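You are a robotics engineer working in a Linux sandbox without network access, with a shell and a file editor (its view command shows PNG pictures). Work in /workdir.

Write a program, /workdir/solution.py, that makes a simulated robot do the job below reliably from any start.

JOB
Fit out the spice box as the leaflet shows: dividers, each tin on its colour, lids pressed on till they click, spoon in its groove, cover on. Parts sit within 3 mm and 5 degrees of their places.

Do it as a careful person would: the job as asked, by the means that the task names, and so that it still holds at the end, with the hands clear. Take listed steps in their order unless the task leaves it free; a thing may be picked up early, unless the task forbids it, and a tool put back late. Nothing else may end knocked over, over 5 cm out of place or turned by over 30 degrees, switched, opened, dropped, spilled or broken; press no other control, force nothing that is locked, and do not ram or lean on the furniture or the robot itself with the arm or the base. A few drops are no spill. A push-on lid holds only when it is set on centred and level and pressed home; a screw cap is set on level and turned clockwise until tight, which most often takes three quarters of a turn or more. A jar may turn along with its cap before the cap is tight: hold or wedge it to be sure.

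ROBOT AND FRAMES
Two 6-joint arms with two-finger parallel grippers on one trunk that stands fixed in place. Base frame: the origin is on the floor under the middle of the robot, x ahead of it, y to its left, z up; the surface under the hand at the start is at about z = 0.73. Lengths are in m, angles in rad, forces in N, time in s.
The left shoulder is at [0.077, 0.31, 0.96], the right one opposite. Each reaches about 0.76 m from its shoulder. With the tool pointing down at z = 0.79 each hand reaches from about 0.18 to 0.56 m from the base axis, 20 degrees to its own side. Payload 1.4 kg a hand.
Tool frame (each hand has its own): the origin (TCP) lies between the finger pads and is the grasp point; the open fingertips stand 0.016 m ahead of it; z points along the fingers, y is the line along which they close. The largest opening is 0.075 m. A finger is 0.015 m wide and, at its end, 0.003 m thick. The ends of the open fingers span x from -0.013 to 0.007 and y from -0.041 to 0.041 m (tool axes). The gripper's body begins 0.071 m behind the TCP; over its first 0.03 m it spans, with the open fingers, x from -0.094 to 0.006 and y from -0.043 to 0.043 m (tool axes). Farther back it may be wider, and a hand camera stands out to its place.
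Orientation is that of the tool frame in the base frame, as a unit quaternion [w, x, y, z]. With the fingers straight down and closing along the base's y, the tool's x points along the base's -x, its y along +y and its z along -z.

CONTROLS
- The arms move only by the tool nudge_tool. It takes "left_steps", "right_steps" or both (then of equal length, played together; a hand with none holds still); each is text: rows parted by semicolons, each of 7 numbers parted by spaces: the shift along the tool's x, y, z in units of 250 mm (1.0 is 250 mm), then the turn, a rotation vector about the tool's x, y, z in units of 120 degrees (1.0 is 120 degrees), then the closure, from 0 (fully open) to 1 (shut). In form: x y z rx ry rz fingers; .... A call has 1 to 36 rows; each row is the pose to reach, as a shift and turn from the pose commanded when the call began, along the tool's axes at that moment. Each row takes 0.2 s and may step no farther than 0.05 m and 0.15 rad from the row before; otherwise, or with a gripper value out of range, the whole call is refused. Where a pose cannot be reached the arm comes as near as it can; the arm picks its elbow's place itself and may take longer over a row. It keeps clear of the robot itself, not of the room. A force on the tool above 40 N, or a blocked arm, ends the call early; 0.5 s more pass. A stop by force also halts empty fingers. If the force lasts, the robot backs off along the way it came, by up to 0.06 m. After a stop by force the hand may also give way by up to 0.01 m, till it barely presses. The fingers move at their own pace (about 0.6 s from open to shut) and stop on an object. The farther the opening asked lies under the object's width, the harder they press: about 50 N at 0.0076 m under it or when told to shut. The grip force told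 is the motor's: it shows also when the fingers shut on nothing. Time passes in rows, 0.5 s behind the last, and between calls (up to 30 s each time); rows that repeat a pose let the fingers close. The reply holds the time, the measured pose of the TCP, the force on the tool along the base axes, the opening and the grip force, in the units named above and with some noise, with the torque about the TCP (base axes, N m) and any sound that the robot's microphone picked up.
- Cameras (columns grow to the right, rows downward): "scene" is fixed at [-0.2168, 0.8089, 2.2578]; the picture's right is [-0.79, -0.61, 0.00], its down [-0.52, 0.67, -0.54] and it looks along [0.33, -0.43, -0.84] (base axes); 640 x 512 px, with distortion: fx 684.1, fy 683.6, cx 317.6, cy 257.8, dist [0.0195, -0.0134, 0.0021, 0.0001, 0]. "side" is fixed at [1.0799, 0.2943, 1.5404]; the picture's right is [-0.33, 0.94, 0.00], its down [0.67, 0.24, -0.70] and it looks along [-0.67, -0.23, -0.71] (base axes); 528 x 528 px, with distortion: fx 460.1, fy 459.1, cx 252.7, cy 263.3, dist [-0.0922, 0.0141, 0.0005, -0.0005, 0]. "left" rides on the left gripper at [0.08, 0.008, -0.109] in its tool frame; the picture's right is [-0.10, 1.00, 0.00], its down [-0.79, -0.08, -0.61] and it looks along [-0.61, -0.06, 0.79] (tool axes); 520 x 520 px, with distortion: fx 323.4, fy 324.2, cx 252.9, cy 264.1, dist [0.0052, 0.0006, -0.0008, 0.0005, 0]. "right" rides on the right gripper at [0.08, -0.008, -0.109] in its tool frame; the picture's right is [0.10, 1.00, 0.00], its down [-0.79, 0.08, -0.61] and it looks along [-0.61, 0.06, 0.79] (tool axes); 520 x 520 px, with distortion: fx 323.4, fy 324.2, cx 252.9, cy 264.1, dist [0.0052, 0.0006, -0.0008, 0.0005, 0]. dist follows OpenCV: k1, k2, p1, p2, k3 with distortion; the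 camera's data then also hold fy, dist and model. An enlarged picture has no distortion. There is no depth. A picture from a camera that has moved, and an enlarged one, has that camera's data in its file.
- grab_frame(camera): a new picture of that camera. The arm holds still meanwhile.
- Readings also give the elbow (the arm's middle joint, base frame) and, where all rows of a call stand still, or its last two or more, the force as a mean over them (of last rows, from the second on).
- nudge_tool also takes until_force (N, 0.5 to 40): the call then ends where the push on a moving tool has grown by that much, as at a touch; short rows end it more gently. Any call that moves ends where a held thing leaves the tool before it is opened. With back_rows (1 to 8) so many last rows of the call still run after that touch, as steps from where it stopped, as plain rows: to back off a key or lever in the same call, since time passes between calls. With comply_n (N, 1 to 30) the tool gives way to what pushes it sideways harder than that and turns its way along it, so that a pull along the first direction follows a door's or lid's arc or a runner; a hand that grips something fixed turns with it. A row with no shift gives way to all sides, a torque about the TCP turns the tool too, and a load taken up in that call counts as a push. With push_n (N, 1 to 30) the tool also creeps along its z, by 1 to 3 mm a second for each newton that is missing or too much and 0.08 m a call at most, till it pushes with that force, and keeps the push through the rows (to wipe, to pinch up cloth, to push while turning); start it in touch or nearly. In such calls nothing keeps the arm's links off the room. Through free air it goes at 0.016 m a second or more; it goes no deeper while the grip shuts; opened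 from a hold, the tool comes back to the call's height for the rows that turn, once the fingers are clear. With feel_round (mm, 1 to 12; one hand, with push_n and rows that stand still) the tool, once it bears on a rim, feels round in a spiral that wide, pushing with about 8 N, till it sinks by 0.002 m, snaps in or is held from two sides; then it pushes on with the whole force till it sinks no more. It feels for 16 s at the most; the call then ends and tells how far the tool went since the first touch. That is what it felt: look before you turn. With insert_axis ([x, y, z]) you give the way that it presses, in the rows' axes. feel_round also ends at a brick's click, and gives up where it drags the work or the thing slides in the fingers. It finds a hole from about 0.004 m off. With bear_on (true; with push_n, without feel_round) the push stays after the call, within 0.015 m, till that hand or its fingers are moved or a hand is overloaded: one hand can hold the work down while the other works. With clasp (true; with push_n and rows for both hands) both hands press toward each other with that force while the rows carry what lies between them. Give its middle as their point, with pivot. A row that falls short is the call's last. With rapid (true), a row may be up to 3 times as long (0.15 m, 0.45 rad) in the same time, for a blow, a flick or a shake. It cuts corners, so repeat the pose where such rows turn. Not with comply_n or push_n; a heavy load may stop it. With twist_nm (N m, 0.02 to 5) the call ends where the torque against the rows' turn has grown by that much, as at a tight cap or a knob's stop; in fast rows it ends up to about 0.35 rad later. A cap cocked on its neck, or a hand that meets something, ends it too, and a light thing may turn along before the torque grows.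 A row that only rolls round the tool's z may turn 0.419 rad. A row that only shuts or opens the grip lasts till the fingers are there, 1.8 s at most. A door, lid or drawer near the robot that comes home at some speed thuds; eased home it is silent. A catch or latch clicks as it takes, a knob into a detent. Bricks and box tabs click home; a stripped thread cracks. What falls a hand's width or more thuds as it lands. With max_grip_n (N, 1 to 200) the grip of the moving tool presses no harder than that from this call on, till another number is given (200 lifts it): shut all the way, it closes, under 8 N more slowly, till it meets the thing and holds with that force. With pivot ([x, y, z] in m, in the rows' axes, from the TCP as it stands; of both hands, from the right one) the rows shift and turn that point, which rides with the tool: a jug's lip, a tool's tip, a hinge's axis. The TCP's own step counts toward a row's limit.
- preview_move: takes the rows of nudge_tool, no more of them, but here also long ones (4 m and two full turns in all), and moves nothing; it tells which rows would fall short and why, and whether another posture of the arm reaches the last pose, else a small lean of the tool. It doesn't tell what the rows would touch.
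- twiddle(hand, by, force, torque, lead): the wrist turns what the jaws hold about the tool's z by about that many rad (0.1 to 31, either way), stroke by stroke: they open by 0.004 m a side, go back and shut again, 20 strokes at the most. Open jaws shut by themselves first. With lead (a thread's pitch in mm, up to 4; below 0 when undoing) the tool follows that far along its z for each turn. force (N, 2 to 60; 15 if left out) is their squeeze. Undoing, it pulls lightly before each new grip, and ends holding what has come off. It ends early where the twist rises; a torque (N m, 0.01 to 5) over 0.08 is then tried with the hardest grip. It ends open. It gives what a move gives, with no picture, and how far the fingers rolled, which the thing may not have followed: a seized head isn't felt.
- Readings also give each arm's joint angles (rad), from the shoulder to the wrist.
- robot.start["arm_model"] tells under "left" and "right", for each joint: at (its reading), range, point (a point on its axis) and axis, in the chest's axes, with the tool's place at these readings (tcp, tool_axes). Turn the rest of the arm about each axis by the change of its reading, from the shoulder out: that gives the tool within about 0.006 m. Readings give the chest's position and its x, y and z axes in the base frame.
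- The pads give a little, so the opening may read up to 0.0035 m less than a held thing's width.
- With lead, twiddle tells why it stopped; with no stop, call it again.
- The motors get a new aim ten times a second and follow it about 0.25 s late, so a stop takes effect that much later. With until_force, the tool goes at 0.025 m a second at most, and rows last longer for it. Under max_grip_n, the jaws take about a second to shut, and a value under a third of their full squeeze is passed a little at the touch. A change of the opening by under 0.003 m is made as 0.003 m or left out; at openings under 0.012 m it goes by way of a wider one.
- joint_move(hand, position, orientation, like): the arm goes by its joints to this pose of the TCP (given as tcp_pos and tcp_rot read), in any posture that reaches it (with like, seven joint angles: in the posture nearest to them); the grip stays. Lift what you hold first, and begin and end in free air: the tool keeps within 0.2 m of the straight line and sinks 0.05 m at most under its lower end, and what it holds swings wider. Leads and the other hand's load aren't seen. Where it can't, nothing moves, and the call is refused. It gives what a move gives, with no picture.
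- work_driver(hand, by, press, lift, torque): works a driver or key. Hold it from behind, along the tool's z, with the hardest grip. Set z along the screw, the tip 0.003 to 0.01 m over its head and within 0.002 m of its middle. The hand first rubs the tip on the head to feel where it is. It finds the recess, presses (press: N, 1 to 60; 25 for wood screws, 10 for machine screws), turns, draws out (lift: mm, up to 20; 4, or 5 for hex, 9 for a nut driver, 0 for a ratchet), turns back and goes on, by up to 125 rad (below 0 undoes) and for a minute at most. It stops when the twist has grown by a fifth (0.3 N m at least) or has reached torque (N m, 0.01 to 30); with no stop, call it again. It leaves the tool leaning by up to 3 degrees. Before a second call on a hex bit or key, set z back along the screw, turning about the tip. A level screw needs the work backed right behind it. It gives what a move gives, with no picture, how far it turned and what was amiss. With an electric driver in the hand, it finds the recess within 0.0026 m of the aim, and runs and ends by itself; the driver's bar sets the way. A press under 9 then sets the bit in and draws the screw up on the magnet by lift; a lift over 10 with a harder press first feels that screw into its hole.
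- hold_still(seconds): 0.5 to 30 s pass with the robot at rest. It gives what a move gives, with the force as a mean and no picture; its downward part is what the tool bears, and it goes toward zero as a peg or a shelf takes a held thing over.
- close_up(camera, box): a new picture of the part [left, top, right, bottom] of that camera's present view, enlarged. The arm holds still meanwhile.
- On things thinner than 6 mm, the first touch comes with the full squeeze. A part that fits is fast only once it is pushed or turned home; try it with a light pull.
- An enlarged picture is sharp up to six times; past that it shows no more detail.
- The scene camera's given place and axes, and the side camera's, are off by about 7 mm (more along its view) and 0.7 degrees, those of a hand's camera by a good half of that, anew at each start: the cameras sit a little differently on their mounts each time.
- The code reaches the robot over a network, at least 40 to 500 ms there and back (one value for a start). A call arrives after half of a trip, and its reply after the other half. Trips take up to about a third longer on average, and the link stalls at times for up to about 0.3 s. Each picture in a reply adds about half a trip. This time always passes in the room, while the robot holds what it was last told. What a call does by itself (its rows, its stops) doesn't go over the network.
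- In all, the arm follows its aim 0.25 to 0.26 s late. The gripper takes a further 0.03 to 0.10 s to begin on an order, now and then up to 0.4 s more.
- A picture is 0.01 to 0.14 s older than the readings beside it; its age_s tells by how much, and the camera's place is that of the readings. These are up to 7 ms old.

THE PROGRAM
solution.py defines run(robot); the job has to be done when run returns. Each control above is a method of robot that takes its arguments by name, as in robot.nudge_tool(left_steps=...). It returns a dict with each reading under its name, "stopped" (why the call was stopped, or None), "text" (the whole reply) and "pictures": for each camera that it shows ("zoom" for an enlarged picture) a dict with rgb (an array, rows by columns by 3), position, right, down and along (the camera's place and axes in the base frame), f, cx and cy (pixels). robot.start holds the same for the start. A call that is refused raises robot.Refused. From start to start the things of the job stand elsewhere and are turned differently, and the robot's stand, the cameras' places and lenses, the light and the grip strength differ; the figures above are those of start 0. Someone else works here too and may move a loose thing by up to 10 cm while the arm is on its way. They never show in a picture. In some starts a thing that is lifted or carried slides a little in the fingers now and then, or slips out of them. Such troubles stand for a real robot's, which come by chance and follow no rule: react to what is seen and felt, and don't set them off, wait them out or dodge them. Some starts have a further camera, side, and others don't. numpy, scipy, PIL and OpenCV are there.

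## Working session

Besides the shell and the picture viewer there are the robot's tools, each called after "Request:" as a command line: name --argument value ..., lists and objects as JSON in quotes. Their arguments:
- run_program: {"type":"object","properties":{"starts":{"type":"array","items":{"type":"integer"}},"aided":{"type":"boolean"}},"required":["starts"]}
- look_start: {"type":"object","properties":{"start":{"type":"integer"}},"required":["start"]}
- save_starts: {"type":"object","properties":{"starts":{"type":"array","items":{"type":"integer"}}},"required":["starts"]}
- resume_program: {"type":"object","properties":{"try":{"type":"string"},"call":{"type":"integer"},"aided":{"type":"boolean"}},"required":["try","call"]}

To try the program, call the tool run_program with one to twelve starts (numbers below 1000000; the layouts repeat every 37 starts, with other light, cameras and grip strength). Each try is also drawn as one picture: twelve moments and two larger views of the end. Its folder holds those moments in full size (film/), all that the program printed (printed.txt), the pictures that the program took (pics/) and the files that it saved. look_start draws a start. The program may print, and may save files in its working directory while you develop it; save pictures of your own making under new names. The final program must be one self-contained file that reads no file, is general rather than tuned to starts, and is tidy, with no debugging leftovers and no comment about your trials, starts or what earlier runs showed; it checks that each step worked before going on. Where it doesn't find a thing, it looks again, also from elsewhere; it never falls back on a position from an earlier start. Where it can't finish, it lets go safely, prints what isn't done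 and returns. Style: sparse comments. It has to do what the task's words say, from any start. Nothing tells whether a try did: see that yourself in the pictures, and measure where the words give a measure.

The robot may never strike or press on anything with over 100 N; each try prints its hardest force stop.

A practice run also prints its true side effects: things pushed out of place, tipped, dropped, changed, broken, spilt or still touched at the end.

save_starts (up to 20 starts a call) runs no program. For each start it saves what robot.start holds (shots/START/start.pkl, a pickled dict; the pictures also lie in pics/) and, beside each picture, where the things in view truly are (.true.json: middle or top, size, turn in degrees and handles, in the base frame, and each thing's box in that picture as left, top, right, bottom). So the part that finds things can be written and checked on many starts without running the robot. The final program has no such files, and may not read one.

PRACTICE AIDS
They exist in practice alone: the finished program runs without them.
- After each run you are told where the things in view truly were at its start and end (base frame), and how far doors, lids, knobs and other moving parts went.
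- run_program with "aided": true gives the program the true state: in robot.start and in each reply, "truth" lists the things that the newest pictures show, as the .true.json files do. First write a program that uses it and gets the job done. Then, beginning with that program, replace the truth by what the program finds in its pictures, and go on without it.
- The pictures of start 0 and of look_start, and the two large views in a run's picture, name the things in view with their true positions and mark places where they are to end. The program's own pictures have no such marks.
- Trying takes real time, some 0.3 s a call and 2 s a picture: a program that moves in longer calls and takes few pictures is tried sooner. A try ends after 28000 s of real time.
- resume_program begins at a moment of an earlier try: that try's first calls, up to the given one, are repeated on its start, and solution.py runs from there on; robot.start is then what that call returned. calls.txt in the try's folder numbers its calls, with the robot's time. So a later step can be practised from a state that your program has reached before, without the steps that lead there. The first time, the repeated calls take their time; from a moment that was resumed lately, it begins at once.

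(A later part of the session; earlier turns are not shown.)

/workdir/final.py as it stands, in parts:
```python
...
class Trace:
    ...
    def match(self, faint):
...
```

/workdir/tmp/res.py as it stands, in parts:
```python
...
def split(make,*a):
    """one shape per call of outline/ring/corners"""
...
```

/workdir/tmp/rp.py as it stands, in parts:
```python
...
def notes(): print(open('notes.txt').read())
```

```bash
cd /workdir && grep -n "def divider_shape" -A22 src/shapes.py; grep -n "def rack_shape" -A18 src/shapes.py; grep -n "def box_shape" -A40 src/shapes.py; cat src/grasps.py
```

```text
128:def divider_shape(half, notches=()):
129-    """A divider, from the middle of its lower edge; without notches on top it has one below."""
130-    s, foot = Shape(), oblong(-half, half, -0.0024, 0.0024)
131-    ends = [-half, *(x + dx for x in notches for dx in (-0.003, 0.003)), half]
132-    for x0, x1 in zip(ends[::2], ends[1::2]):
133-        top = np.insert(oblong(x0 + 0.0002, x1 - 0.0002, -0.0024, 0.0024), 2, 0.0258, 1)
134-        for a, b, step in zip(top, np.roll(top, -1, 0), (0.0015, 0.0004) * 2):
135-            s.line(a, b, UP, unit(np.cross(b - a, UP)), ANY, -LIGHTER, step)
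136-    s.outline(foot, 0.0002, rim=ANY, face="foot", step=0.003)
137-    s.corners(foot, 0.001, 0.025, ANY)
138-    low = 0.014 if notches else 0.001
139-    for x, side in itertools.product(ends[1:-1] or (-0.003, 0.003), (1, -1)):
140-        s.line((x, side * 0.0024, low), (x, side * 0.0024, low + 0.011), (0, side, 0), (0, side, 0), crease=ANY, step=0.0015)
141-    s.block((-half + 0.0005, -0.0021, 0.0005), (half - 0.0005, 0.0021, 0.0255))
142-    return s
143-
144-
145-def rack_shape():
146-    s = Shape()
147-    s.outline(oblong(-0.054, 0.054, -0.0475, 0.0475), 0.006, rim=contrast("brown", "table"))
148-    for x0, x1 in ((-0.0475, -0.0365), (0.0365, 0.0475)):
149-        for y0, y1 in ((-0.0475, -0.0375), (-0.0305, -0.0035), (0.0035, 0.0305), (0.0375, 0.0475)):
150-            s.outline(oblong(x0, x1, y0, y1), 0.016, crease=-LIGHTER, rim=ANY)
145:def rack_shape():
146-    s = Shape()
147-    s.outline(oblong(-0.054, 0.054, -0.0475, 0.0475), 0.006, rim=contrast("brown", "table"))
148-    for x0, x1 in ((-0.0475, -0.0365), (0.0365, 0.0475)):
149-        for y0, y1 in ((-0.0475, -0.0375), (-0.0305, -0.0035), (0.0035, 0.0305), (0.0375, 0.0475)):
150-            s.outline(oblong(x0, x1, y0, y1), 0.016, crease=-LIGHTER, rim=ANY)
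151-            s.block((x0 + 0.001, y0 + 0.001, 0), (x1 - 0.001, y1 - 0.001, 0.015))
152-    s.block((-0.053, -0.0465, 0), (0.053, 0.0465, 0.005))
153-    return s
154-
155-
156-def spoon_shape():
157-    """The spoon, from the middle of its length, with its bowl toward +x."""
158-    s = Shape()
159-    handle = [[0.023, 0.00237, 0.0034], [-0.0538, 0.00424, 0.0025], [-0.0538, -0.00424, 0.0025], [0.023, -0.00237, 0.0034]]
160-    for a, b, step in zip(handle, handle[1:], (0.002, 0.0006, 0.002)):
161-        s.line(a, b, crease=WARMER, step=step)
162-    a = np.linspace(-2.8, 2.8, 36)
163-    s.add(np.column_stack([0.0383 + 0.0152 * np.cos(a), 0.01055 * np.sin(a), 0.0062 + 0 * a]),
75:def box_shape():
76-    """The box, from the middle of its six spots on its floor."""
77-    s = Shape()
78-    s.trust = 3
79-    for colour, at in SPOTS.items():
80-        s.ring(0.0228, 0, crease=contrast(colour, "table"), face="paint", at=at, n=28)
81-    s.trust = 1
82-    s.outline(oblong(-0.0878, 0.0878, -0.0578, 0.0578), 0, crease=-LIGHTER, face="paint")
83-    s.trust = 0.3
84-    s.outline(oblong(-0.0877, 0.0877, -0.0578, 0.0578), 0.028, rim=LIGHTER, crease=LIGHTER, face="mouth")
85-    s.outline(oblong(-0.0621, 0.0621, -0.0943, -0.064), 0.028, rim=ANY, crease=LIGHTER, face="mouth")
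86-    lip, shoulder = oblong(-0.0932, 0.0932, -0.0998, 0.0632), oblong(-0.0994, 0.0994, -0.106, 0.0694)
87-    s.outline(lip, 0.0278, crease=-LIGHTER)
88-    s.trust = 0.6
89-    s.outline(lip, 0.0278, rim=LIGHTER, face="above slope")
90-    s.outline(shoulder, 0.02, rim=LIGHTER, crease=-LIGHTER, face="below slope")
91-    s.corners(shoulder, -FLOOR, 0.019, LIGHTER)
92-    s.trust = 0.1
93-    s.outline(shoulder, -FLOOR, rim=LIGHTER, face="foot")
94-    for x0, x1, y0, y1, z in [(-93, -88, -99.5, 63, 27.5), (88, 93, -99.5, 63, 27.5),
95-                              (-93, 93, 58, 63, 27.5), (-93, 93, -64, -58, 27.5),
96-                              (-93, 93, -99.5, -94.5, 27.5), (-99, -93, -106, 69, 20),
97-                              (93, 99, -106, 69, 20), (-99, 99, 63, 69, 20),
98-                              (-99, 99, -106, -94.5, 20), (-99, 99, -106, 69, 0)]:
99-        s.block(np.array([x0, y0, -10]) / 1000, np.array([x1, y1, z]) / 1000)
100-    return s
101-
102-
103-def tin_shape(colour, whole=False):
104-    """A tin; `whole` adds the edges that tell its ends apart when it lies on its side."""
105-    s = Shape()
106-    label = LIGHTER if colour == "black" else contrast(colour, "table")
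107-    s.ring(0.02367, 0.0075, crease=label, face="band", n=36)
108-    s.ring(0.02367, 0.031, crease=-label, face="band", n=36)
109-    s.ring(0.021, 0.0416, crease=LIGHTER, rim=-LIGHTER, face="mouth")
110-    s.ring(0.0227, 0.0416, rim=-LIGHTER, crease=-LIGHTER)
111-    if whole:
112-        s.ring(0.0235, 0, rim=ANY, crease=ANY, face="foot", n=36)
113-        s.ring(0.0233, 0.0347, crease=ANY, face="band", n=36)
114-        s.walls.append((0.0237, 0.009, 0.03, label))
115-    s.drums += [(0.022, 0, 0.0417), (0.0234, 0, 0.0345)]
from arm import *  #dev
from things import *  #dev
from plan0 import *  #dev

LEANS = np.radians(np.arange(-30, 56, 5))
TIP = np.array([0, 0, 0.0157])


class Grasp:
    """The tool's pose in a thing's frame, with the thing's width there and the opening to come with.

    The thing is set down at the pose `slant` from the one in which it is to come to rest.
    """

    def __init__(self, T, width=0.0, wide=0.0, cost=0.0, slant=np.eye(4)):
        self.T, self.width, self.wide, self.loose, self.cost = T, width, wide, min(width + 0.008, wide), cost
        self.lean, self.slant = np.arccos(-T[2, 2]), slant


def pinch(x, foot, yaw, lean, width, wide, cost=0.0):
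    """A grasp at x along the thing, with the fingertips' lowest corner at the height foot."""
    R = pointing(yaw, lean)
    height = foot + 0.0052 * np.cos(lean) + 0.0055 * abs(np.sin(lean))
    cost += 4 * lean ** 2 + 30 * max(abs(lean) - 0.45, 0) ** 2
    return Grasp(frame([x, 0, height] - R @ [0, 0, 0.0105], R), width, wide, cost)


# Grasps at the very end of the spoon's handle.
RAKES = [pinch(-0.049, 0, 0, lean, 0.006, 0.02, 1.1) for lean in (0.7, 0.8)]


def grasps_for(thing):
    if thing.kind == "divider":
        best = 0.072 - thing.radius
        return [pinch(x, 0.004, 0, lean, 0.005, 0.019, 25 * abs(x - best) + 4 * lean ** 2) for lean in LEANS[2:-4]
                for x in best + np.arange(-0.05, 0.021, 0.01) if abs(x) < 0.7 * thing.radius]
    if thing.kind == "tin":
        return [pinch(0, 0.0305, 0, lean, 0.047, 0.066) for lean in LEANS]
    if thing.kind == "lid":
        return [pinch(0, 0.0112, 0, lean, 0.0143, 0.032) for lean in LEANS]
    if thing.kind == "spoon":
        ways = itertools.product(np.arange(-0.035, 0.02, 0.01), turns(2), LEANS[:-3])
        return [pinch(x, 0, yaw, lean, 0.006, 0.02, 20 * abs(x - 0.005)) for x, yaw, lean in ways] + RAKES
    return [pinch(0, 0.0555, yaw, lean, 0.0224, 0.045, 4 * lean ** 2) for yaw in turns(18) for lean in LEANS[3:-4]]


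def righting_grasps(thing):
    """Grasps across a tin or a lid that has toppled; let go at a slant on the edge of its foot, it rocks upright."""
    z, r, most = (0.029, 0.0235, 0.55) if thing.kind == "tin" else (0.004, 0.025, 0.85)
    grasps = []
    for side, lean, slant in itertools.product((1, -1), (0.2, 0.5, 0.7, 0.85), (0.5 * most, most)):
        R, edge = pointing(0, side * (lean + slant)), flat(side * r, 0)
        grasps.append(Grasp(frame([0, 0, z] - R @ [0, 0, 0.0115], R), 2 * r, 2 * r + 0.014, slant + lean ** 2,
                            edge @ frame(R=rot([0, side * slant, 0])) @ inv(edge)))
    return grasps


def strokes(arm, thing):
    """Ways to draw a thing nearer: the first pose of what draws it, its shifts from there, and the cost.

    The shut fingers draw the box from behind its near wall.
    The spoon rakes a lid in by its knob, which it holds in the hollow between bowl and handle.
    """
    out = np.r_[unit(thing.T[:2, 3] - arm.chain.base), 0]
    bearing, found = np.arctan2(out[1], out[0]), []
    if thing.kind == "box":
        inner = -thing.T[:2, :2].T @ out[:2]
        point = apply(thing.T, np.r_[inner * np.min([0.073, 0.043] / np.abs(inner)), 0.014])
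        for lean, length in itertools.product((0.2, 0.3, 0.4), (0.05, 0.035)):
            R = pointing(bearing, lean)
            found.append((frame(point - R @ TIP, R), np.outer([0, 0.25, 0.5, 0.75, 1], -length * out), lean - 40 * length))
        return found
    ways = (1, -1), (0, 0.15, -0.15, 0.35, -0.35, 0.55, -0.55), (0, 0.07), (0.11, 0.085, 0.06)
    for side, skew, pitch, length, (along, slope) in itertools.product(*ways, ((0.013, 0.75), (0.018, 0.57), (0.024, 0.36))):
        knob = flat(*thing.T[:3, 3] + UP * 0.011, bearing + skew)
        way = length * np.array([-np.sin(slope), side * np.cos(slope), 0])
        legs = np.vstack([np.zeros(3), np.outer([0, 0.2, 0.5, 0.75, 1], way) + [0, side * 0.014, 0]]) @ knob[:3, :3].T
        S = knob @ frame(R=rot([0, -pitch, 0])) @ flat(-along, -side * 0.018)
        found.append((S, legs, 30 * arm.span(frame(legs[-1]) @ thing.T) + 200 * along + 2 * pitch - 21))
    return found


def stroke_effort(world, arm, thing, T, legs):
    """What speaks against a stroke of the hand from T, and against the thing's way before it."""
    (P, room), others = hand_points(0.0), world.others(thing, world.spoon)
    outline = apply(thing.T, thing.shape.rows[::3, 0]) * [1, 1, 0] + UP * (TABLE + 0.002)
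    cost = strain(arm, T, 0.1) + strain(arm, frame(legs[-1]) @ T, 0.1) + world.misgiving(T)
    for way in (legs[-1], legs[-3], np.zeros(3)) if np.isfinite(cost) else ():
        gap = world.clearance(apply(frame(way) @ T, P), room, thing, world.spoon)
        free = min(world.distance(outline + way, others).min(), (outline + way)[:, 1].min() - world.edge - 0.01)
        if gap < 0.002 or way.any() and free < 0.002:
            return np.inf
        cost += 50 * (max(0.008 - gap, 0) + max(0.008 - free, 0))
    return cost


def best_stroke(world, arm, thing, hold):
    """The cost, the tool's first pose and the shifts of the best stroke; hold is the tool's pose in what draws."""
    best = np.inf, None, None
    for S, legs, cost in sorted(strokes(arm, thing), key=lambda stroke: stroke[2]):
        if cost < best[0]:
            best = min(best, (cost + stroke_effort(world, arm, thing, S @ hold, legs), S @ hold, legs), key=lambda b: b[0])
    return best


def lookouts(world, arm, point):
    """Two poses from which an arm sees this point of the table from different sides."""
    bearing, found = np.arctan2(*(point[:2] - arm.chain.base)[::-1]), []
    for yaw, lean, roll in itertools.product((0, 0.5, -0.5, 1, -1), np.arange(-0.45, 0.8, 0.15), (0, 0.3, -0.3)):
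        T = gazing(arm, point, pointing(bearing + yaw, lean) @ rot([roll, 0, 0]), 0.32)
        eye = apply(T, arm.mount[:3, 3])
        if T[2, 3] > TABLE + 0.14 and min(T[0, 3], eye[0]) > 0.21 and world.headroom(T) > 0.03:
            found.append((strain(arm, T, 0) + 10 * np.sum((eye - point)[:2] ** 2) + 0.1 * yaw ** 2, eye, T))
    pairs = list(itertools.combinations([f for f in found if f[0] < 1.5], 2))
    pair = min(pairs, key=lambda p: p[0][0] + p[1][0] + 8 * max(0.2 - np.linalg.norm(p[0][1] - p[1][1]), 0), default=())
    return [T for _, _, T in pair]


def blindness(world, arm, trip, eye):
    """What speaks against watching a divider from this eye: one should see its side, past the hand that holds it."""
    T, seat = watch_pose(arm, eye, trip.box.T[:3, 3]), raised(trip.box.T @ trip.seat, 0.02)
    tool, half = seat @ trip.grasp.T, trip.thing.radius
    apart = hand_shape().distance(apply(inv(tool) @ T, hand_points(OPEN)[0])).min()
    if apart < 0.075 or world.headroom(T) < 0.03 or not arm.reaches(T, 0.05):
        return np.inf
    top = apply(inv(trip.grasp.T), np.linspace([-half, 0, 0.026], [half, 0, 0.026], 25))
    hidden = hand_shape().hides(apply(inv(tool), eye), top, 0.005).mean()
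    side = abs(unit(eye[:2] - seat[:2, 3]) @ seat[:2, 1])
    trip.why = getattr(trip, "why", "") + " %.0f/%.1f" % (25 * (1 - hidden), side)  #dev
    return 2 * max(hidden - 0.65, 0) + 0.5 * max(0.4 - side, 0)


def strain(arm, T, care):
    """What speaks against the posture that holds the tool at T; infinite where it is out of reach."""
    idle = PARK["right" if arm.name == "left" else "left"]
    if np.linalg.norm(apply(T, [[0, 0, 0], [0.08, 0, -0.11], [0, 0, -0.2]])[:, :2] - idle[:2], axis=1).min() < 0.2:
        return np.inf
    slack = arm.slack(T)
    if slack > 0.05:
        slack = min(slack, arm.slack(raised(T, 0.03)) + 0.02)
    if slack < 0.05:
        return np.inf
    q = arm.posture(T)
    bend = 2 * np.arccos(min(np.cos(arm.chain.bend(q) / 2) + 0.012, 0.997))
    return 30 * max(0.2 - slack, 0) ** 2 + 0.05 * q[5] ** 2 + care * (1 / np.sin(min(bend, np.pi / 2)) - 1) ** 2


def efforts(world, arm, thing, grasps, T, placing, before=None):
    """For each grasp of a thing at T: the least cost, and the pose in which the hand then has the thing.

    Grasps that failed `before` are passed over. Near the robot, a flat thing may be rolled a little in taking it.
    """
    rolls = (0, -0.08, 0.08, -0.16, 0.16) if thing.kind in ("divider", "spoon") and T[0, 3] < 0.3 and not placing else (0,)
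    stances = [thing.stand(T) @ frame(R=rot(UP * yaw) @ rot([roll, 0, 0])) for yaw in thing.symmetry for roll in rolls]
    found = [(np.inf, None)] * len(grasps)
    for k, grasp in enumerate(grasps):
        if before and before[k][1] is None:
            continue
        P, room = hand_points(grasp.loose if placing else grasp.wide)
        best = found[k]
        poses = [S @ grasp.slant if placing else S for S in stances]
        askew = [0, 20, 0] if placing or not thing.astray else [1.5, 20, 0]
        costs = [askew @ (S @ grasp.T)[2, :3] ** 2 + strain(arm, S @ grasp.T, 2.0 if placing else 0.4) for S in poses]
        for cost, S in sorted(zip(costs, poses), key=lambda s: s[0]):
            if cost >= best[0]:
                break
            gap, berth = world.clearance(apply(S @ grasp.T, P), room, thing), arm.berth(S @ grasp.T, P)
            if gap > 0.001 and berth > (0.006 if placing else -0.005):
                cost += 150 * max(0.005 - gap, 0) + 120 * max(0.018 - berth, 0) + world.misgiving(S @ grasp.T)
                cost += 30 * arm.blinded(S @ grasp.T)
                best = min(best, (cost, S), key=lambda b: b[0])
        found[k] = best
    return found


class Trip:
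    """The cheapest way for one arm to bring a thing from one pose to another, given the efforts at both."""

    def __init__(self, arm, thing, grasps, picks, places, care=1.0):
        costs = [care * g.cost + a[0] + b[0] for g, a, b in zip(grasps, picks, places)]
        k = int(np.argmin(costs))
        self.arm, self.thing, self.cost, self.grasp = arm, thing, costs[k], grasps[k]
        self.source, self.target = picks[k][1], places[k][1]
        self.final, self.inside, self.errand, self.faults = False, False, None, 0

    def goal(self, height=0.0, offset=np.eye(4)):
        """The tool's pose that holds the thing so high over its seat."""
        return raised(self.box.T @ self.seat @ offset @ inv(self.held), height)
```

```bash
cd /workdir && cat devkit.py; cat src/fit.py; cat tmp/h4.py
```

```text
import sys; sys.path.insert(0,'/workdir'); sys.path.insert(0,'/workdir/src')
import pickle, time
class Rec:
    """logs every call"""
    def __init__(s,robot):
        s._r=robot; s.base=0; s.start=robot.start; s.Refused=robot.Refused
        s.log=[('start',{},{k:v for k,v in robot.start.items() if k!='pictures'},0)]; s.t0=time.time()
    def __getattr__(s,name):
        def f(**k):
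            r=getattr(s._r,name)(**k)
            s.log.append((name,k,{a:b for a,b in r.items() if a!='pictures'},time.time()-s.t0)); return r
        return f
    def count(s): return len(s.log)-1+s.base
    def save(s): pickle.dump(s.log,open('log.pkl','wb'))
import os, glob, traceback, numpy as np
np.set_printoptions(precision=1,suppress=True,linewidth=170)
def key(r): return '_'.join('%.4f'%v for v in [r['t']/100,*r['left_tcp_pos'],*r['right_tcp_pos']])
def checkpoint(job,name):
    """pickle the job with the number of calls made so far"""
    R=job.link.robot
    if R.log[-1][0] in('grab_frame','close_up'): job.link.call('hold_still',seconds=.5)
    job.debug=None; job.world.tried=[]
    if job.trip is not None: job.trip.views=None
    job.__dict__.pop('after',None)
    for a in job.arms:
        if a.lens is not None: a.lens=__import__('copy').copy(a.lens); a.lens.rgb=a.lens.img=a.lens.tones=a.lens.blocked=None
    job.link.robot=None; last=job.link.last; job.link.last={k:v for k,v in last.items() if k not in('pictures','truth')}
    n=len(R.log)-1+R.base; os.makedirs('/workdir/ck',exist_ok=True)
    pickle.dump((job,n,name),open(f'/workdir/ck/{key(last)}.pkl','wb')); job.link.robot=R; job.link.last=last
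    print(f'{name}@{n}',end=' ',flush=True)
def restore(R):
    if R.start['t']==0: return None
    vec=lambda k:np.array(k.split('_'),float); me=vec(key(R.start))
    f=min(glob.glob('/workdir/ck/*.pkl'),key=lambda f:np.linalg.norm(vec(os.path.basename(f)[:-4])-me)); print('restored, off by %.4f'%np.linalg.norm(vec(os.path.basename(f)[:-4])-me))
    job,R.base,name=pickle.load(open(f,'rb')); job.link.robot=R; job.link.last=R.start; job.stage=name; job.world.__dict__.setdefault('edge',job.world.__dict__.get('wall')); return job
def mm(d): return ' '.join(f'{v:.1f}' for v in np.r_[np.asarray(d[:3])*1e3,np.degrees(d[3:])])
def harness(f):
    def run(robot):
        R=Rec(robot)
        try: f(R)
        except Exception: print('\n'.join(traceback.format_exc().splitlines()[-7:]))
        finally: R.save()
    return run
def refresh(J):
    """take shapes, grasps and the like from the current code"""
    import job
    class S: start=J.start0; Refused=Exception
    N=job.Job(S())
    for a,b in zip(J.world.things,N.world.things):
        for k,v in b.__dict__.items():
            if k not in('T','done','riders','last','tin','fast','tries') and not (a.kind=='lid' and k in('seat','name')) or k not in a.__dict__: a.__dict__[k]=v
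    for a,b in [(J,N),(J.link,N.link),(J.world,N.world),*zip(J.arms,N.arms)]:
        for k,v in b.__dict__.items(): a.__dict__.setdefault(k,v)
    for a in J.arms:
        if a.lens is None: a.look()
def begin(R):
    import job
    J=restore(R)
    if J is None:
        J=job.Job(R); J.start0={k:v for k,v in R.start.items() if k not in('pictures','truth')}; J.survey(); checkpoint(J,'S')
    else: refresh(J)
    job.Job.after=lambda s,t: t.done and checkpoint(s,t.kind[0]+str(s.world.parts.index(t)))
    return J

def note(*words): print(*words,file=open('notes.txt','a'))
def snap(job,fits):
    import cv2
    from core import apply
    ims={}
    for f in fits:
        k=0
        for t in getattr(f,'traces',[]):
            im=ims.setdefault(id(t.view),np.ascontiguousarray((255*(t.view.img[:,:,::-1]/255)**.75).astype(np.uint8)))
            g=f.good[k:k+len(t.P)] if f.count else np.zeros(len(t.P),bool); k+=len(t.P)
            uv=t.view.project(apply(f.T,t.P)) if f is fits[-1] else t.uv
            for (u,v),ok in zip(np.rint(uv).astype(int),g):
                if 0<=v<im.shape[0] and 0<=u<im.shape[1]: im[v,u]=((0,255,0) if ok else (255,0,255)) if f is fits[-1] else ((255,255,0) if ok else (0,0,255))
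    if ims: cv2.imwrite('d%04d.png'%job.link.robot.count(),np.hstack([cv2.resize(i,(520,520)) for i in ims.values()]))
def which(R):
    d=[np.linalg.norm(np.r_[R.start['left_tcp_pos'],R.start['right_tcp_pos']]-v) for v in np.load('/workdir/tmp/homes.npy')]
    return int(np.argmin(d))
from core import *  #dev

ANY, SKIP = np.zeros(3), np.full(3, np.nan)
LIGHTER = unit([1, 1, 1])
WARMER = unit([0.55, 0.2, -0.75])


class Shape:
    """A thing's edges and solids in its own frame.

    An edge has a face on its left and one on its right, and an expected change of log colour:
    `rim` from the thing to what lies behind it, `crease` from the left face to the right one.
    """

    def __init__(self):
        self.rows = np.zeros((0, 7, 3))
        self.walls, self.blocks, self.drums = [], [], []
        self.trust = 1.0

    def add(self, *columns):
        self.rows = np.concatenate([self.rows, np.stack(np.broadcast_arrays(*columns, self.trust), 1)])

    def line(self, a, b, left=UP, right=UP, rim=SKIP, crease=SKIP, step=0.004):
        a, b = np.asarray(a, float), np.asarray(b, float)
        n = max(2, round(np.linalg.norm(b - a) / step))
        self.add(a + np.outer((np.arange(n) + 0.5) / n, b - a), unit(b - a), left, right, rim, crease)

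    def outline(self, corners, z, rim=SKIP, crease=SKIP, face="top", step=0.004):
        """A level polygon, anticlockwise: a solid's top or foot, a hole's mouth, or paint."""
        for a, b in zip(corners, np.roll(corners, -1, 0)):
            a, b = np.r_[a, z], np.r_[b, z]
            self.line(a, b, *self.faces(face, unit(np.cross(b - a, UP))), rim, crease, step)

    def corners(self, corners, z0, z1, rim):
        """The upright edges of a prism, where they stand against what lies behind it."""
        sides = unit(np.cross(np.insert(np.roll(corners, -1, 0) - corners, 2, 0, 1), UP))
        for at, before, after in zip(corners, np.roll(sides, 1, 0), sides):
            self.line(np.r_[at, z0], np.r_[at, z1], before, after, rim, step=0.002)

    def ring(self, r, z, rim=SKIP, crease=SKIP, face="top", at=(0, 0), n=48):
        a = np.linspace(0, 2 * np.pi, n, endpoint=False)
        out = np.column_stack([np.cos(a), np.sin(a), 0 * a])
        self.add(np.r_[at, z] + r * out, np.cross(UP, out), *self.faces(face, out), rim, crease)

    @staticmethod
    def faces(face, out):
        slope = 0.8 * out + 0.6 * UP
        return {"top": (UP, out), "foot": (out, -UP), "mouth": (-out, UP), "paint": (UP, UP), "band": (out, out),
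                "above slope": (UP, slope), "below slope": (slope, out)}[face]

    def block(self, low, high):
        self.blocks.append((low, high))

    def edges(self, eye):
        """Points, tangents, expected contrasts and weights of the edges that face the eye."""
        P, D, left, right, rim, crease, trust = self.rows.transpose(1, 0, 2)
        look = unit(eye - P)
        a, b = np.sum(left * look, 1, keepdims=True), np.sum(right * look, 1, keepdims=True)
        want = np.where((a > 0) & (b > 0), crease, np.where(a > 0, rim, -rim))
        ok = (np.maximum(a, b)[:, 0] > 0.12) & ~np.isnan(want[:, 0])
        parts = [(P[ok], D[ok], want[ok], trust[ok, 0])]
        for r, z0, z1, rim in self.walls:
            far = np.hypot(*eye[:2])
            for side in (1, -1) if far > 1.5 * r else ():
                a = np.arctan2(eye[1], eye[0]) + side * np.arccos(r / far)
                P = np.array([[r * np.cos(a), r * np.sin(a), z] for z in np.arange(z0, z1, 0.0015)])
                parts.append((P, np.tile(side * UP, (len(P), 1)), np.tile(rim, (len(P), 1)), np.ones(len(P))))
        return [np.concatenate(c) for c in zip(*parts)]

    def hides(self, eye, P, grow=0.0):
        """Which of the points P lie behind one of the solids."""
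        d = P - eye
        d = np.where(np.abs(d) < 1e-9, 1e-9, d)
        end = 1 - 0.0003 / np.linalg.norm(d, axis=1)
        hidden = np.zeros(len(P), bool)
        for low, high in self.blocks:
            t0, t1 = (np.subtract(low, grow) - eye) / d, (np.add(high, grow) - eye) / d
            hidden |= np.maximum(np.minimum(t0, t1).max(1), 0) < np.minimum(np.maximum(t0, t1).min(1), end)
        for r, z0, z1 in self.drums:
            a, b = np.sum(d[:, :2] ** 2, 1), d[:, :2] @ eye[:2]
            root = np.sqrt(np.maximum(b * b - a * (eye[:2] @ eye[:2] - (r + grow) ** 2), 0))
            t0, t1 = (z0 - grow - eye[2]) / d[:, 2], (z1 + grow - eye[2]) / d[:, 2]
            enter = np.maximum((-b - root) / a, np.minimum(t0, t1))
            hidden |= np.maximum(enter, 0) < np.minimum(np.minimum((-b + root) / a, np.maximum(t0, t1)), end)
        return hidden

    def distance(self, P):
        """How far each of the points P lies outside the solids."""
        gaps = [np.maximum(low - P, P - high) for low, high in self.blocks]
        gaps += [np.column_stack([np.hypot(P[:, 0], P[:, 1]) - r, np.maximum(z0 - P[:, 2], P[:, 2] - z1)])
                 for r, z0, z1 in self.drums]
        return np.min([np.linalg.norm(np.maximum(g, 0), axis=1) + np.minimum(g.max(1), 0) for g in gaps], 0)


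class Group:
    """Shapes that keep their poses to each other."""

    def __init__(self, parts):
        self.parts = parts

    def edges(self, eye):
        found = []
        for shape, T in self.parts:
            P, D, want, trust = shape.edges(apply(inv(T), eye))
            found.append((apply(T, P), D @ T[:3, :3].T, want, trust))
        return [np.concatenate(c) for c in zip(*found)]

    def hides(self, eye, P, grow=0.0):
        return np.any([shape.hides(apply(inv(T), eye), apply(inv(T), P), grow) for shape, T in self.parts], 0)


class Trace:
    """A shape's visible edges in one view, with the picture's contrast across each of them."""

    def __init__(self, view, shape, T, others, reach):
        self.view = view
        eye = apply(inv(T), view.T[:3, 3])
        P, D, want, trust = shape.edges(eye)
        W = apply(T, P)
        ok = (apply(inv(view.T), W)[:, 2] > 0.02) & view.clear(view.project(W)) & ~shape.hides(eye, P, -0.0001)
        for other, pose in others:
            ok[ok] = ~other.hides(apply(inv(pose), view.T[:3, 3]), apply(inv(pose), W[ok]), 0.001)
        along = view.project(apply(T, P + 1e-4 * D)) - view.project(W)
        scale = view.f[0] / np.linalg.norm(P - eye, axis=1)
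        ok &= np.linalg.norm(along, axis=1) > 2e-5 * scale
        self.P, self.trust, self.scale, want, along = P[ok], trust[ok], scale[ok], want[ok], unit(along[ok])
        self.uv, self.normal = view.project(W[ok]), np.column_stack([-along[:, 1], along[:, 0]])
        if not ok.any():
            return
        self.span = int(np.clip(reach * np.median(self.scale), 3, 70))
        self.steps = np.arange(-self.span, self.span + 1.0)
        at = self.uv[:, None] + self.normal[:, None] * np.arange(-self.span - 2, self.span + 3)[:, None]
        strip = sum(view.sample(at + k * along[:, None]) for k in (-1.5, -0.5, 0.5, 1.5)) / 4
        self.slope = strip[:, 2:] - strip[:, :-2]
        logs = np.log(strip + 12)
        change = logs[:, 3:-1] - logs[:, 1:-3]
        score = np.where(want.any(1)[:, None], np.einsum("nsc,nc->ns", change, want), np.linalg.norm(change, axis=2))
        self.score = np.maximum(score, 0) * view.clear(at[:, 2:-2])

    def jacobian(self, T):
        """How each edge moves across itself, in pixels, with a twist of the thing."""
        C = inv(self.view.T) @ T
        X, n = apply(C, self.P), self.normal * self.view.f
        g = np.column_stack([n, -np.sum(n * X[:, :2], 1) / X[:, 2]]) / X[:, 2:] @ C[:3, :3]
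        return np.hstack([g, np.cross(self.P, g)])

    def match(self, faint):
        s, i = self.score, np.arange(len(self.P))
        peak = (s >= np.roll(s, 1, 1)) & (s >= np.roll(s, -1, 1)) & (s > faint)
        best = np.argmax(peak * s ** 0.5 * np.exp(-1.5 * (self.steps / self.span) ** 2), 1)
        self.found = peak[i, best] & (np.abs(self.steps[best]) < self.span)
        line = np.einsum("nsc,nc->ns", self.slope, unit(self.slope[i, best + 1]))
        a, b, c = line[i, best], line[i, best + 1], line[i, best + 2]
        fine = np.clip(0.5 * (c - a) / np.maximum(2 * b - a - c, 1e-3), -0.8, 0.8)
        self.seen = self.uv + self.normal * (self.steps[best] + fine)[:, None]
        self.weight = self.found * self.trust * np.minimum(s[i, best] / (3 * faint), 1)

    def miss(self, T):
        return np.sum((self.seen - self.view.project(apply(T, self.P))) * self.normal, 1)


class Fit:
    """The pose T that lays a shape's edges on those in the views, near a guess.

    The guess's spread `sigma` and the range to `search` are twists of the frame `about`, given in the shape's.
    """

    def __init__(self, views, shape, guess, sigma, others=(), search=None, reach=(0.003, 0.0015, 0.001), faint=0.05,
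                 about=np.eye(4)):
        R = about[:3, :3]
        self.basis = np.block([[R, np.cross(about[:3, 3], R.T).T], [0 * R, R]])
        self.T, self.support, self.count, self.sought, self.info = guess, 0.0, 0, 0, np.zeros((6, 6))
        self.look = lambda r: [t for t in (Trace(v, shape, self.T, others, r) for v in views) if len(t.P)]
        if search is not None:
            self.search(np.asarray(search, float))
        prior = np.linalg.inv(self.basis * np.square(sigma) @ self.basis.T)
        for r in reach:
            self.traces = self.look(r)
            if not self.traces:
                self.support = self.count = 0
                return
            for t in self.traces:
                t.match(faint)
            weight = np.concatenate([t.weight for t in self.traces])
            span = np.concatenate([np.full(len(t.P), t.span) for t in self.traces])
            J = np.vstack([t.jacobian(self.T) for t in self.traces])
            for soft in (0.4, 0.3, 0.2, 0.15, 0.15):
                miss = np.concatenate([t.miss(self.T) for t in self.traces])
                w = weight / (1 + (miss / (soft * span)) ** 2) ** 2
                self.info = (J.T * w) @ J
                pull = (J.T * w) @ miss - prior @ untwist(inv(guess) @ self.T)
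                self.T = self.T @ twist(np.linalg.solve(self.info + prior, pull))
        self.good = (weight > 0) & (np.abs(miss) < np.maximum(0.3 * span, 0.9))
        self.support, self.count, self.sought = self.good.mean(), int(self.good.sum()), len(self.good)
        self.spread = np.sqrt(np.diag(np.linalg.inv(self.info + prior)))

    def search(self, half):
        """Move to the best pose on a grid of this half width in each of the six freedoms."""
        traces = self.look(0.001)
        if not traces:
            return
        lever = np.r_[1, 1, 1, np.full(3, max(np.linalg.norm(t.P, axis=1).max() for t in traces))]
        used = np.count_nonzero(half)
        cell = max((np.prod(2 * (half * lever)[half > 0]) / 6000) ** (1 / used), 0.0005)
        axes = [np.linspace(-h, h, 1 + 2 * int(np.ceil(h * k / cell))) for h, k in zip(half, lever)]
        grid = np.stack(np.meshgrid(*axes), -1).reshape(-1, 6).astype(np.float32)
        total = np.zeros(len(grid))
        for t in self.look(np.linalg.norm(half * lever) + 0.001):
            score = (t.score / (t.score + 0.2)).astype(np.float32)
            wide = int(cell * np.median(t.scale) / 2)
            score = cv2.dilate(score, np.ones((1, 2 * wide + 1), np.uint8))
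            score = np.pad(score, ((0, 0), (1, 1)))
            J = (t.jacobian(self.T) @ self.basis).astype(np.float32)
            for i in range(len(J)):
                total += score[i, np.clip(grid @ J[i] + t.span + 1.5, 0, 2 * t.span + 2).astype(int)]
        best = np.argmax(total * (1 - 0.03 * np.sum((grid / np.maximum(half, 1e-9)) ** 2, 1)))
        self.T = self.T @ twist(self.basis @ grid[best])
from tmp.h3 import *
import time
for pat in sys.argv[1:]:
  for d,c,W,th,V,centre,tr in cases(pat,'cover'):
    if not tr or np.linalg.norm(np.subtract(tr[0]['centre'],centre)[:2])>.13: continue
    t=tr[0]; W.tried=[]; th.last=None; t0=time.time(); sure=W.hunt(th,V,centre); b=max(W.tried,key=lambda x:x[1]); p=apply(b[3],[0,0,.038])
    print(d,c,'%.2f best %.2f*%.2f'%(sure,b[0],b[1]/b[0]),(p-t['centre'])*1e3,'tilt %.0f/%d'%(np.degrees(np.arccos(b[3][2,2])),t['tilt']),'dyaw %.0f'%np.degrees(wrap(yaw_of(b[3])-np.radians(t['yaw']),np.pi)),'%.0fs'%(time.time()-t0),flush=True)
```

```bash
cd /workdir && cat src/arm.py | head -150; grep -h -B3 "TROUBLE" runs/0[3-6]*/notes.txt | grep -c TROUBLE; grep -h "TROUBLE" runs/0[3-6]*/notes.txt | sed 's/ c [0-9]*$//' | sort | uniq -c | sort -rn | head -30
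```

```text
from kin import *  #dev
from shapes import *  #dev

OPEN = 0.075
ROW = np.array([0.25] * 3 + [np.radians(120)] * 3)
MASSES = np.array([0, 1.4, 0.98, 0.46, 0.35, 0.7])
# Errors of an arm: six joint zeros, the give of four joints under load, and the place and tilt of its foot.
ERROR_MEAN = np.r_[np.radians([0, 0.26, -0.77, 0.3, 0, 0, 0.05, 0.13, 0.54, 1]), 0.002, -0.001, -0.0027, 0, -0.0145]
ERROR_SPREAD = np.r_[np.radians([0.5, 0.25, 0.3, 2.5, 2, 2.5, 0.02, 0.07, 0.1, 0.2]), 0.012, 0.004, 0.002, 0.004, 0.006]
# How far each joint may rest from its aim, held by friction.
PLAY = np.radians([0.15, 0.25, 0.3, 0.48, 0.5, 0.53])

# The plate that carries the arms, as the motors keep clear of it and as the cameras see it.
PLATE = np.array([[-0.3, -0.46, 0.79], [0.15, 0.46, 0.86]])
PLATE_POINTS = lattice(PLATE[0], PLATE[1] + [0.018, 0, 0], 0.02)
# How far each joint gives under a torque, per N m.
GIVE = np.radians([0.15, 0.22, 0.32, 6.0, 6.4, 5.7])


class Trouble(Exception):
    pass


class Missing(Trouble):
    def __init__(self, thing):
        super().__init__(f"the {thing.name} is not where it was")
        self.thing = thing


def raised(T, height):
    return frame(UP * height) @ T


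class Link:
    """The robot, with its latest readings."""

    def __init__(self, robot):
        self.robot, self.last, self.sounds, self.unsure = robot, robot.start, "", set()

    def call(self, control, **arguments):
        try:
            reply = getattr(self.robot, control)(**arguments)
        except self.robot.Refused as refusal:
            raise Trouble(f"{control} was refused: {refusal}")
        if "left_tcp_pos" in reply:
            self.last = reply
        self.sounds += str(reply.get("heard") or "")
        return reply


class Arm:
    """One arm. Poses are true poses of the TCP unless they are called told."""

    def __init__(self, link, name):
        self.link, self.name = link, name
        self.chain = Chain(link.last, name)
        self.mount = MOUNT[name]
        self.errors = ERROR_MEAN.copy()
        self.aim = self.told()
        self.lens, self.skew, self.holding = None, np.eye(4), 0
        self.closure = float(np.clip(1 - self.reading("opening") / OPEN, 0, 1))

    def reading(self, what):
        return self.link.last[f"{self.name}_{what}"]

    def told(self):
        return frame(self.reading("tcp_pos"), from_quat(self.reading("tcp_rot")))

    def sensitivity(self, told):
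        """The tool's shift and turn, in base axes, for each of the arm's errors."""
        q = self.chain.joints(told)
        P, A, T = self.chain.axes(q)
        centres = np.array([P[0], (P[1] + P[2]) / 2, (P[2] + P[3]) / 2, (P[3] + P[4]) / 2, P[5],
                            apply(T, [-0.03, 0, -0.11])])
        torque = [A[i] @ np.cross(MASSES[i:] @ (centres[i:] - P[i]), -9.81 * UP) for i in range(1, 5)]
        J = np.vstack([np.cross(A, T[:3, 3] - P).T, A.T])
        tilt = np.vstack([np.cross(np.eye(3)[:2], T[:3, 3] - P[0]).T, np.eye(3)[:, :2]])
        return q, np.hstack([J, J[:, 1:5] * torque, np.eye(6)[:, :3], tilt]), np.array(torque)

    def mounting(self):
        foot = frame(self.chain.point[0])
        return foot @ twist(np.r_[self.errors[10:], 0]) @ inv(foot)

    def true(self, told):
        q, _, torque = self.sensitivity(told)
        bent = q + self.errors[:6] + np.r_[0, self.errors[6:10] * torque, 0]
        return self.skew @ self.mounting() @ self.chain.fk(bent) @ inv(self.chain.fk(q)) @ told

    def order(self, T):
        told = T
        for _ in range(3):
            told = told @ inv(self.true(told)) @ T
        return told

    def pose(self):
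        return self.true(self.told())

    def posture(self, T):
        return self.chain.joints(inv(self.mounting()) @ T)

    def slack(self, T):
        q = self.posture(T)
        return min(self.chain.slack(q - self.errors[:6]), self.chain.slack(q) + 0.05)

    def span(self, T):
        """How far T is from the shoulder, seen from above."""
        return float(np.linalg.norm(T[:2, 3] - self.chain.base))

    def reaches(self, T, margin=0.06):
        return self.slack(T) > margin

    def berth(self, T, P):
        """The gap that the motors reckon between these points of the hand, on its way down, and the robot itself."""
        if T[0, 3] > 0.39:
            return 0.05
        P = apply(self.chain.fk(self.posture(T) - self.errors[:6]), P)
        shoulder = np.maximum(np.linalg.norm(P[:, :2] - self.chain.base, axis=1) - 0.045, PLATE[1, 2] - P[:, 2])
        plate = np.maximum((P - PLATE[1]).max(1), (PLATE[0] - P)[:, 1])
        return float(np.minimum(plate, shoulder).min())

    def blinded(self, T):
        """How far the plate stands in the camera's way to the fingers' place at T, from a little over it."""
        eye, (front, _, top) = apply(raised(T, 0.05), self.mount[:3, 3]), PLATE_POINTS.max(0)
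        return max(front + 0.015 - np.interp(top, [T[2, 3], eye[2]], [T[0, 3], eye[0]]), 0)

    def within_reach(self, T):
        """T, drawn in toward the shoulder or pushed out as far as it takes to reach it."""
        out = np.r_[unit(T[:2, 3] - self.chain.base), 0]
        for shift in np.r_[0, np.outer(np.arange(0.005, 0.2, 0.005), [-1, 1]).ravel()]:
            if self.reaches(frame(out * shift) @ T):
                return frame(out * shift) @ T
        return None

    def nearest(self, T):
        T = self.within_reach(T)
        if T is None:
            raise Trouble(f"a pose is out of the {self.name} arm's reach")
        return T

    def route(self, A, B, step=0.035):
        """Poses from A to B that turn about the vertical as far as they can, so that a load stays upright."""
        w, _, _, z = to_quat(B[:3, :3] @ A[:3, :3].T)
        turn = wrap(2 * np.arctan2(z, w))
        for turn in (turn, turn - 2 * np.pi * np.sign(turn)):
            rest = rotvec(A[:3, :3].T @ rot(-UP * turn) @ B[:3, :3])
            n = int(max(np.linalg.norm(B[:3, 3] - A[:3, 3]) / step, (abs(turn) + np.linalg.norm(rest)) / 0.13)) + 1
            path = [frame(A[:3, 3] + (B[:3, 3] - A[:3, 3]) * s, rot(UP * turn * s) @ A[:3, :3] @ rot(rest * s))
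                    for s in np.arange(1, n) / n]
            path = [T if self.reaches(T, 0.02) else self.within_reach(T) for T in path]
            if all(T is not None for T in path):
645
     62 TROUBLE the spoon is out of reach
     50 TROUBLE the red tin is out of reach
     45 TROUBLE the left hand has lost its hold
     39 TROUBLE the spoon is not where it was
     27 TROUBLE the right hand has lost its hold
     27 TROUBLE the right arm does not get to its place
     25 TROUBLE the blue tin is not where it was
     22 TROUBLE the lid of the blue tin is not where it was
     17 TROUBLE the fingers do not get to the spoon
     16 TROUBLE the yellow tin is not where it was
     16 TROUBLE the lid of the green tin is not where it was
     16 TROUBLE the cover is not where it was
     15 TROUBLE the lid of the red tin is out of reach
     14 TROUBLE the short divider is out of reach
     14 TROUBLE the red tin is not where it was
     14 TROUBLE the lid of the green tin is out of reach
     14 TROUBLE the left arm does not get to its place
     14 TROUBLE a pose is out of the left arm's reach
     13 TROUBLE the yellow tin is out of reach
     13 TROUBLE joint_move was refused: it found no way there; nothing moved
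     12 TROUBLE the left arm finds no way
     12 TROUBLE the green tin is out of reach
     11 TROUBLE the spoon does not go down onto its seat
     10 TROUBLE the lid of the purple tin is out of reach
      9 TROUBLE the box is not where it was
      7 TROUBLE the long divider does not go into its slots
      7 TROUBLE the lid of the red tin is not where it was
      5 TROUBLE the rack is not where it was
      5 TROUBLE the cover does not go on
      5 TROUBLE the black tin is not where it was
```

```bash
cd /workdir && cat > tmp/sl.py <<'E'
import glob,re
from collections import Counter
C=Counter(); runs=Counter()
for f in sorted(glob.glob('runs/0*/notes.txt')):
    L=open(f).read().split('\n'); cur=None; since=[]
    for i,l in enumerate(L):
        m=re.match(r'(\S.*?) (left|right) (inside|rake|final|relay) cost',l)
        if m: cur=m.group(1); since=[]
        else: since.append(l)
        if 'lost its hold' in l and not any('DROP' in s for s in since):
            st=[s.split()[0] for s in since[:-1] if s.strip()]
            g=[s for s in since if s.startswith(' grip')]
            print(f.split('/')[1],cur,'|',st[-3:],l[-6:])
E
./py tmp/sl.py; sed -n 150,300p src/arm.py
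```

```text
043_start5 cover | ['trim', 'grip', 'SHORT']  c 826
044_start13 spoon | ['trim', 'grip', 'SHORT']  c 704
044_start45 blue tin | ['trim', 'grip', 'SHORT']  c 295
044_start62 spoon | ['trim', 'grip', 'SHORT']  c 604
044_start65 green tin | ['trim', 'grip', 'SHORT']  c 237
046_start11 red tin | ['trim', 'grip', 'SHORT']  c 184
047_start42 spoon | ['feel', 'grip', 'SHORT']  c 734
047_start44 green tin | ['trim', 'grip', 'SHORT']  c 215
047_start44 green tin | ['trim', 'grip', 'SHORT']  c 230
047_start44 green tin | ['trim', 'grip', 'SHORT']  c 243
047_start44 cover | ['trim', 'grip', 'SHORT']  c 728
047_start47 purple tin | ['trim', 'grip', 'SHORT']  c 334
047_start50 red tin | ['trim', 'grip', 'SHORT']  c 148
047_start50 purple tin | ['trim', 'grip', 'SHORT']  c 333
047_start54 blue tin | ['trim', 'grip', 'SHORT']  c 244
047_start54 purple tin | ['trim', 'grip', 'SHORT']  c 350
047_start60 spoon | ['grip', 'draw', 'SHORT']  c 751
048_start59 black tin | ['trim', 'grip', 'SHORT']  c 287
048_start63 black tin | ['trim', 'grip', 'SHORT']  c 290
048_start68 purple tin | ['trim', 'grip', 'SHORT']  c 317
048_start68 cover | ['trim', 'grip', 'SHORT']  c 824
048_start70 black tin | ['trim', 'grip', 'SHORT']  c 298
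051_start117 purple tin | ['trim', 'grip', 'SHORT']  c 375
057_start72 cover | ['trim', 'grip', 'SHORT']  c 690
            if all(T is not None for T in path):
                return path + [B]
        raise Trouble(f"the {self.name} arm finds no way")

    def send(self, aims):
        """Play told poses as rows."""
        rows = [self.aim]
        for T in aims:
            d = untwist(inv(rows[-1]) @ T)
            n = int(max(np.linalg.norm(d[:3]) / 0.045, np.linalg.norm(d[3:]) / 0.145)) + 1
            rows += [rows[-1] @ twist(d * k / n) for k in range(1, n + 1)]
        for first in range(1, len(rows), 36):
            part = rows[first:first + 36]
            text = "; ".join(" ".join(f"{v:.5f}" for v in [*untwist(inv(self.aim) @ T) / ROW, self.closure])
                             for T in part)
            reply = self.link.call("nudge_tool", **{f"{self.name}_steps": text})
            self.aim, short = part[-1], reply["stopped"] or "out of reach" in reply["text"]
            if short:
                __import__("devkit").note("SHORT", reply["text"].split("\n")[0][:200])  #dev
                self.aim = self.told()
                self.link.unsure |= {"left", "right"} if reply["stopped"] else {self.name}
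            if self.reading("opening") < self.holding:
                raise Trouble(f"the {self.name} hand has lost its hold")
            if reply["stopped"]:
                raise Trouble(reply["stopped"])
            if short:
                return

    def follow(self, path):
        self.send([self.order(T) for T in path])

    def move(self, T, step=0.035, rest=2):
        self.follow(self.route(self.true(self.aim), T, step) + [T] * rest)

    def sync(self):
        """In free air, give the aim anew where a stop or a push has left it unknown."""
        astray = np.abs(self.chain.joints(self.aim) - np.array(self.reading("joint angles"))[JOINTS]) / PLAY
        if self.name in self.link.unsure or astray.max() > 5:
            __import__("devkit").note("  sync", self.name, self.name in self.link.unsure, astray)  #dev
            with contextlib.suppress(Trouble):
                self.link.call("joint_move", hand=self.name, position=self.aim[:3, 3].tolist(),
                               orientation=to_quat(self.aim[:3, :3]), like=self.reading("joint angles"))
                self.link.unsure.discard(self.name)

    def shaken(self, aims, sizes):
        """Told poses with every joint swung to and fro by so many times its play."""
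        swing = PLAY * [1, 0.6, -0.6, 1, 1, 1]
        return [self.chain.fk(self.chain.joints(T) + swing * size * (-1) ** (k // 2))
                for k, (T, size) in enumerate(zip(aims, sizes))]

    def wrist_turns(self, point, shift, yaw=0.0):
        """Turns of the three wrist joints that shift a point of the tool sideways and turn it about the vertical."""
        J = self.chain.jacobian(self.chain.joints(self.aim))
        J[:3] += np.cross(J[3:].T, self.aim[:3, :3] @ point).T
        return np.r_[0, 0, 0, np.linalg.solve(J[[0, 1, 5], 3:], np.r_[shift[:2], yaw])]

    def wiggle(self, aims, point, axes, sizes):
        """Go through told poses while the wrist sways a point along two level axes and about the vertical."""
        k = np.arange(1, len(aims) + 1)
        turns = np.array([self.wrist_turns(point, axes[:3, 0]), self.wrist_turns(point, axes[:3, 1]),
                          self.wrist_turns(point, 0 * UP, 1)])
        waves = np.sin(2 * np.pi * np.outer(k, [1 / 4.3, 1 / 8, 1 / 5.5])) * sizes @ turns
        fade = np.minimum((len(aims) - k) / 6, 1)
        self.send([self.chain.fk(self.chain.joints(T) + w * f) for T, w, f in zip(aims, waves, fade)])

    def line(self, shift, step):
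        n = int(np.linalg.norm(shift) / step) + 1
        return [frame(shift * k / n) @ self.aim for k in range(1, n + 1)]

    def slide(self, shift, step=0.004):
        self.send(self.line(np.asarray(shift, float), step))

    def lag(self, T):
        """T, moved out by as much as the hand trails inward on its way down."""
        return frame(0.0016 * np.r_[unit(T[:2, 3] - self.chain.base), 0]) @ T

    def descend(self, T, height):
        """Come down on T from this height, with the joints freed of their friction and their lag made up for."""
        top = self.nearest(raised(T, height))
        path = [self.order(P) for P in self.route(self.true(self.aim), top, 0.015)]
        path += self.shaken([path[-1]] * 9, np.linspace(2.5, 0, 9))
        self.send(path + [self.order(self.lag(P)) for P in self.route(top, T, 0.005)])

    def trim(self, T, point=(0, 0, 0), level=0.0007, upright=np.inf, tries=6):
        """Bring a point of the tool to where T has it: sideways by the light wrist joints, in height by the shoulder."""
        last = np.zeros(6)
        for attempt in range(tries + 1):
            now = self.pose()
            miss = np.r_[apply(T, point) - apply(now, point), rotvec(T[:3, :3] @ now[:3, :3].T)[2]]
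            high = abs(miss[2]) > upright
            if attempt == tries or (np.hypot(*miss[:2]) < level and abs(miss[3]) < 6 * level and not high):
                return miss
            q, aim = np.array(self.reading("joint angles"))[JOINTS], self.chain.joints(self.aim)
            J = self.chain.jacobian(q)
            J[:3] += np.cross(J[3:].T, now[:3, :3] @ point).T
            rows, joints = ([0, 1, 2, 3], [1, 3, 4, 5]) if high else ([0, 1, 3], [3, 4, 5])
            turn = np.zeros(6)
            turn[joints] = np.clip(np.linalg.solve(J[[0, 1, 2, 5]][np.ix_(rows, joints)], miss[rows]), -0.03, 0.03)
            way = np.sign(turn) * (np.abs(turn) > 0.001)
            ahead = np.where(way == last, np.clip(way * (aim - q), 0.8 * PLAY, 2 * PLAY), 0.8 * PLAY)
            goal, last = np.where(way != 0, q + turn + way * ahead, aim), np.where(way != 0, way, last)
            self.send([self.chain.fk(aim + (goal - aim) * s) for s in (0.6, 1)])

    def pressing(self, aim, point, force):
        """The aim that makes a point of the tool, at rest under this aim, press straight down with this force."""
        q = self.chain.joints(aim)
        J = self.chain.jacobian(q)
        return self.chain.fk(q - GIVE * force * (J[2] + np.cross(J[3:].T, aim[:3, :3] @ point)[:, 2]))

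    def grip(self, opening):
        self.closure = float(np.clip(1 - opening / OPEN, 0, 1))
        self.send([self.aim] * 2)

    def look(self, box=None):
        if box is None:
            view = self.lens = View(self.link.call("grab_frame", camera=self.name)["pictures"][self.name])
        else:
            view = View(self.link.call("close_up", camera=self.name, box=box)["pictures"]["zoom"])
        view.arm, view.opening = self, self.reading("opening")
        self.place(view)
        return view

    def zoom(self, P):
        """An enlarged picture of the points P."""
        uv = self.lens.pixels(apply(inv(self.pose() @ self.mount), P))
        half = np.clip(np.ptp(uv, axis=0).max() / 2 + 4, 44, 250)
        centre = np.clip((uv.min(0) + uv.max(0)) / 2, half, self.lens.w - half)
        return self.look([int(v) for v in (*(centre - half), *(centre + half))])

    def place(self, view):
        """Give a view its true pose and mark what the gripper and the plate hide."""
        view.tool = self.true(view.told @ inv(MOUNT[self.name]))
        view.T = view.tool @ self.mount
        view.blocked[:] = 0
        for part in gripper_parts(view.opening):
            view.block(apply(view.tool, part), 0.02)
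        view.block(apply(self.skew @ self.mounting(), PLATE_POINTS), 0.02)
```

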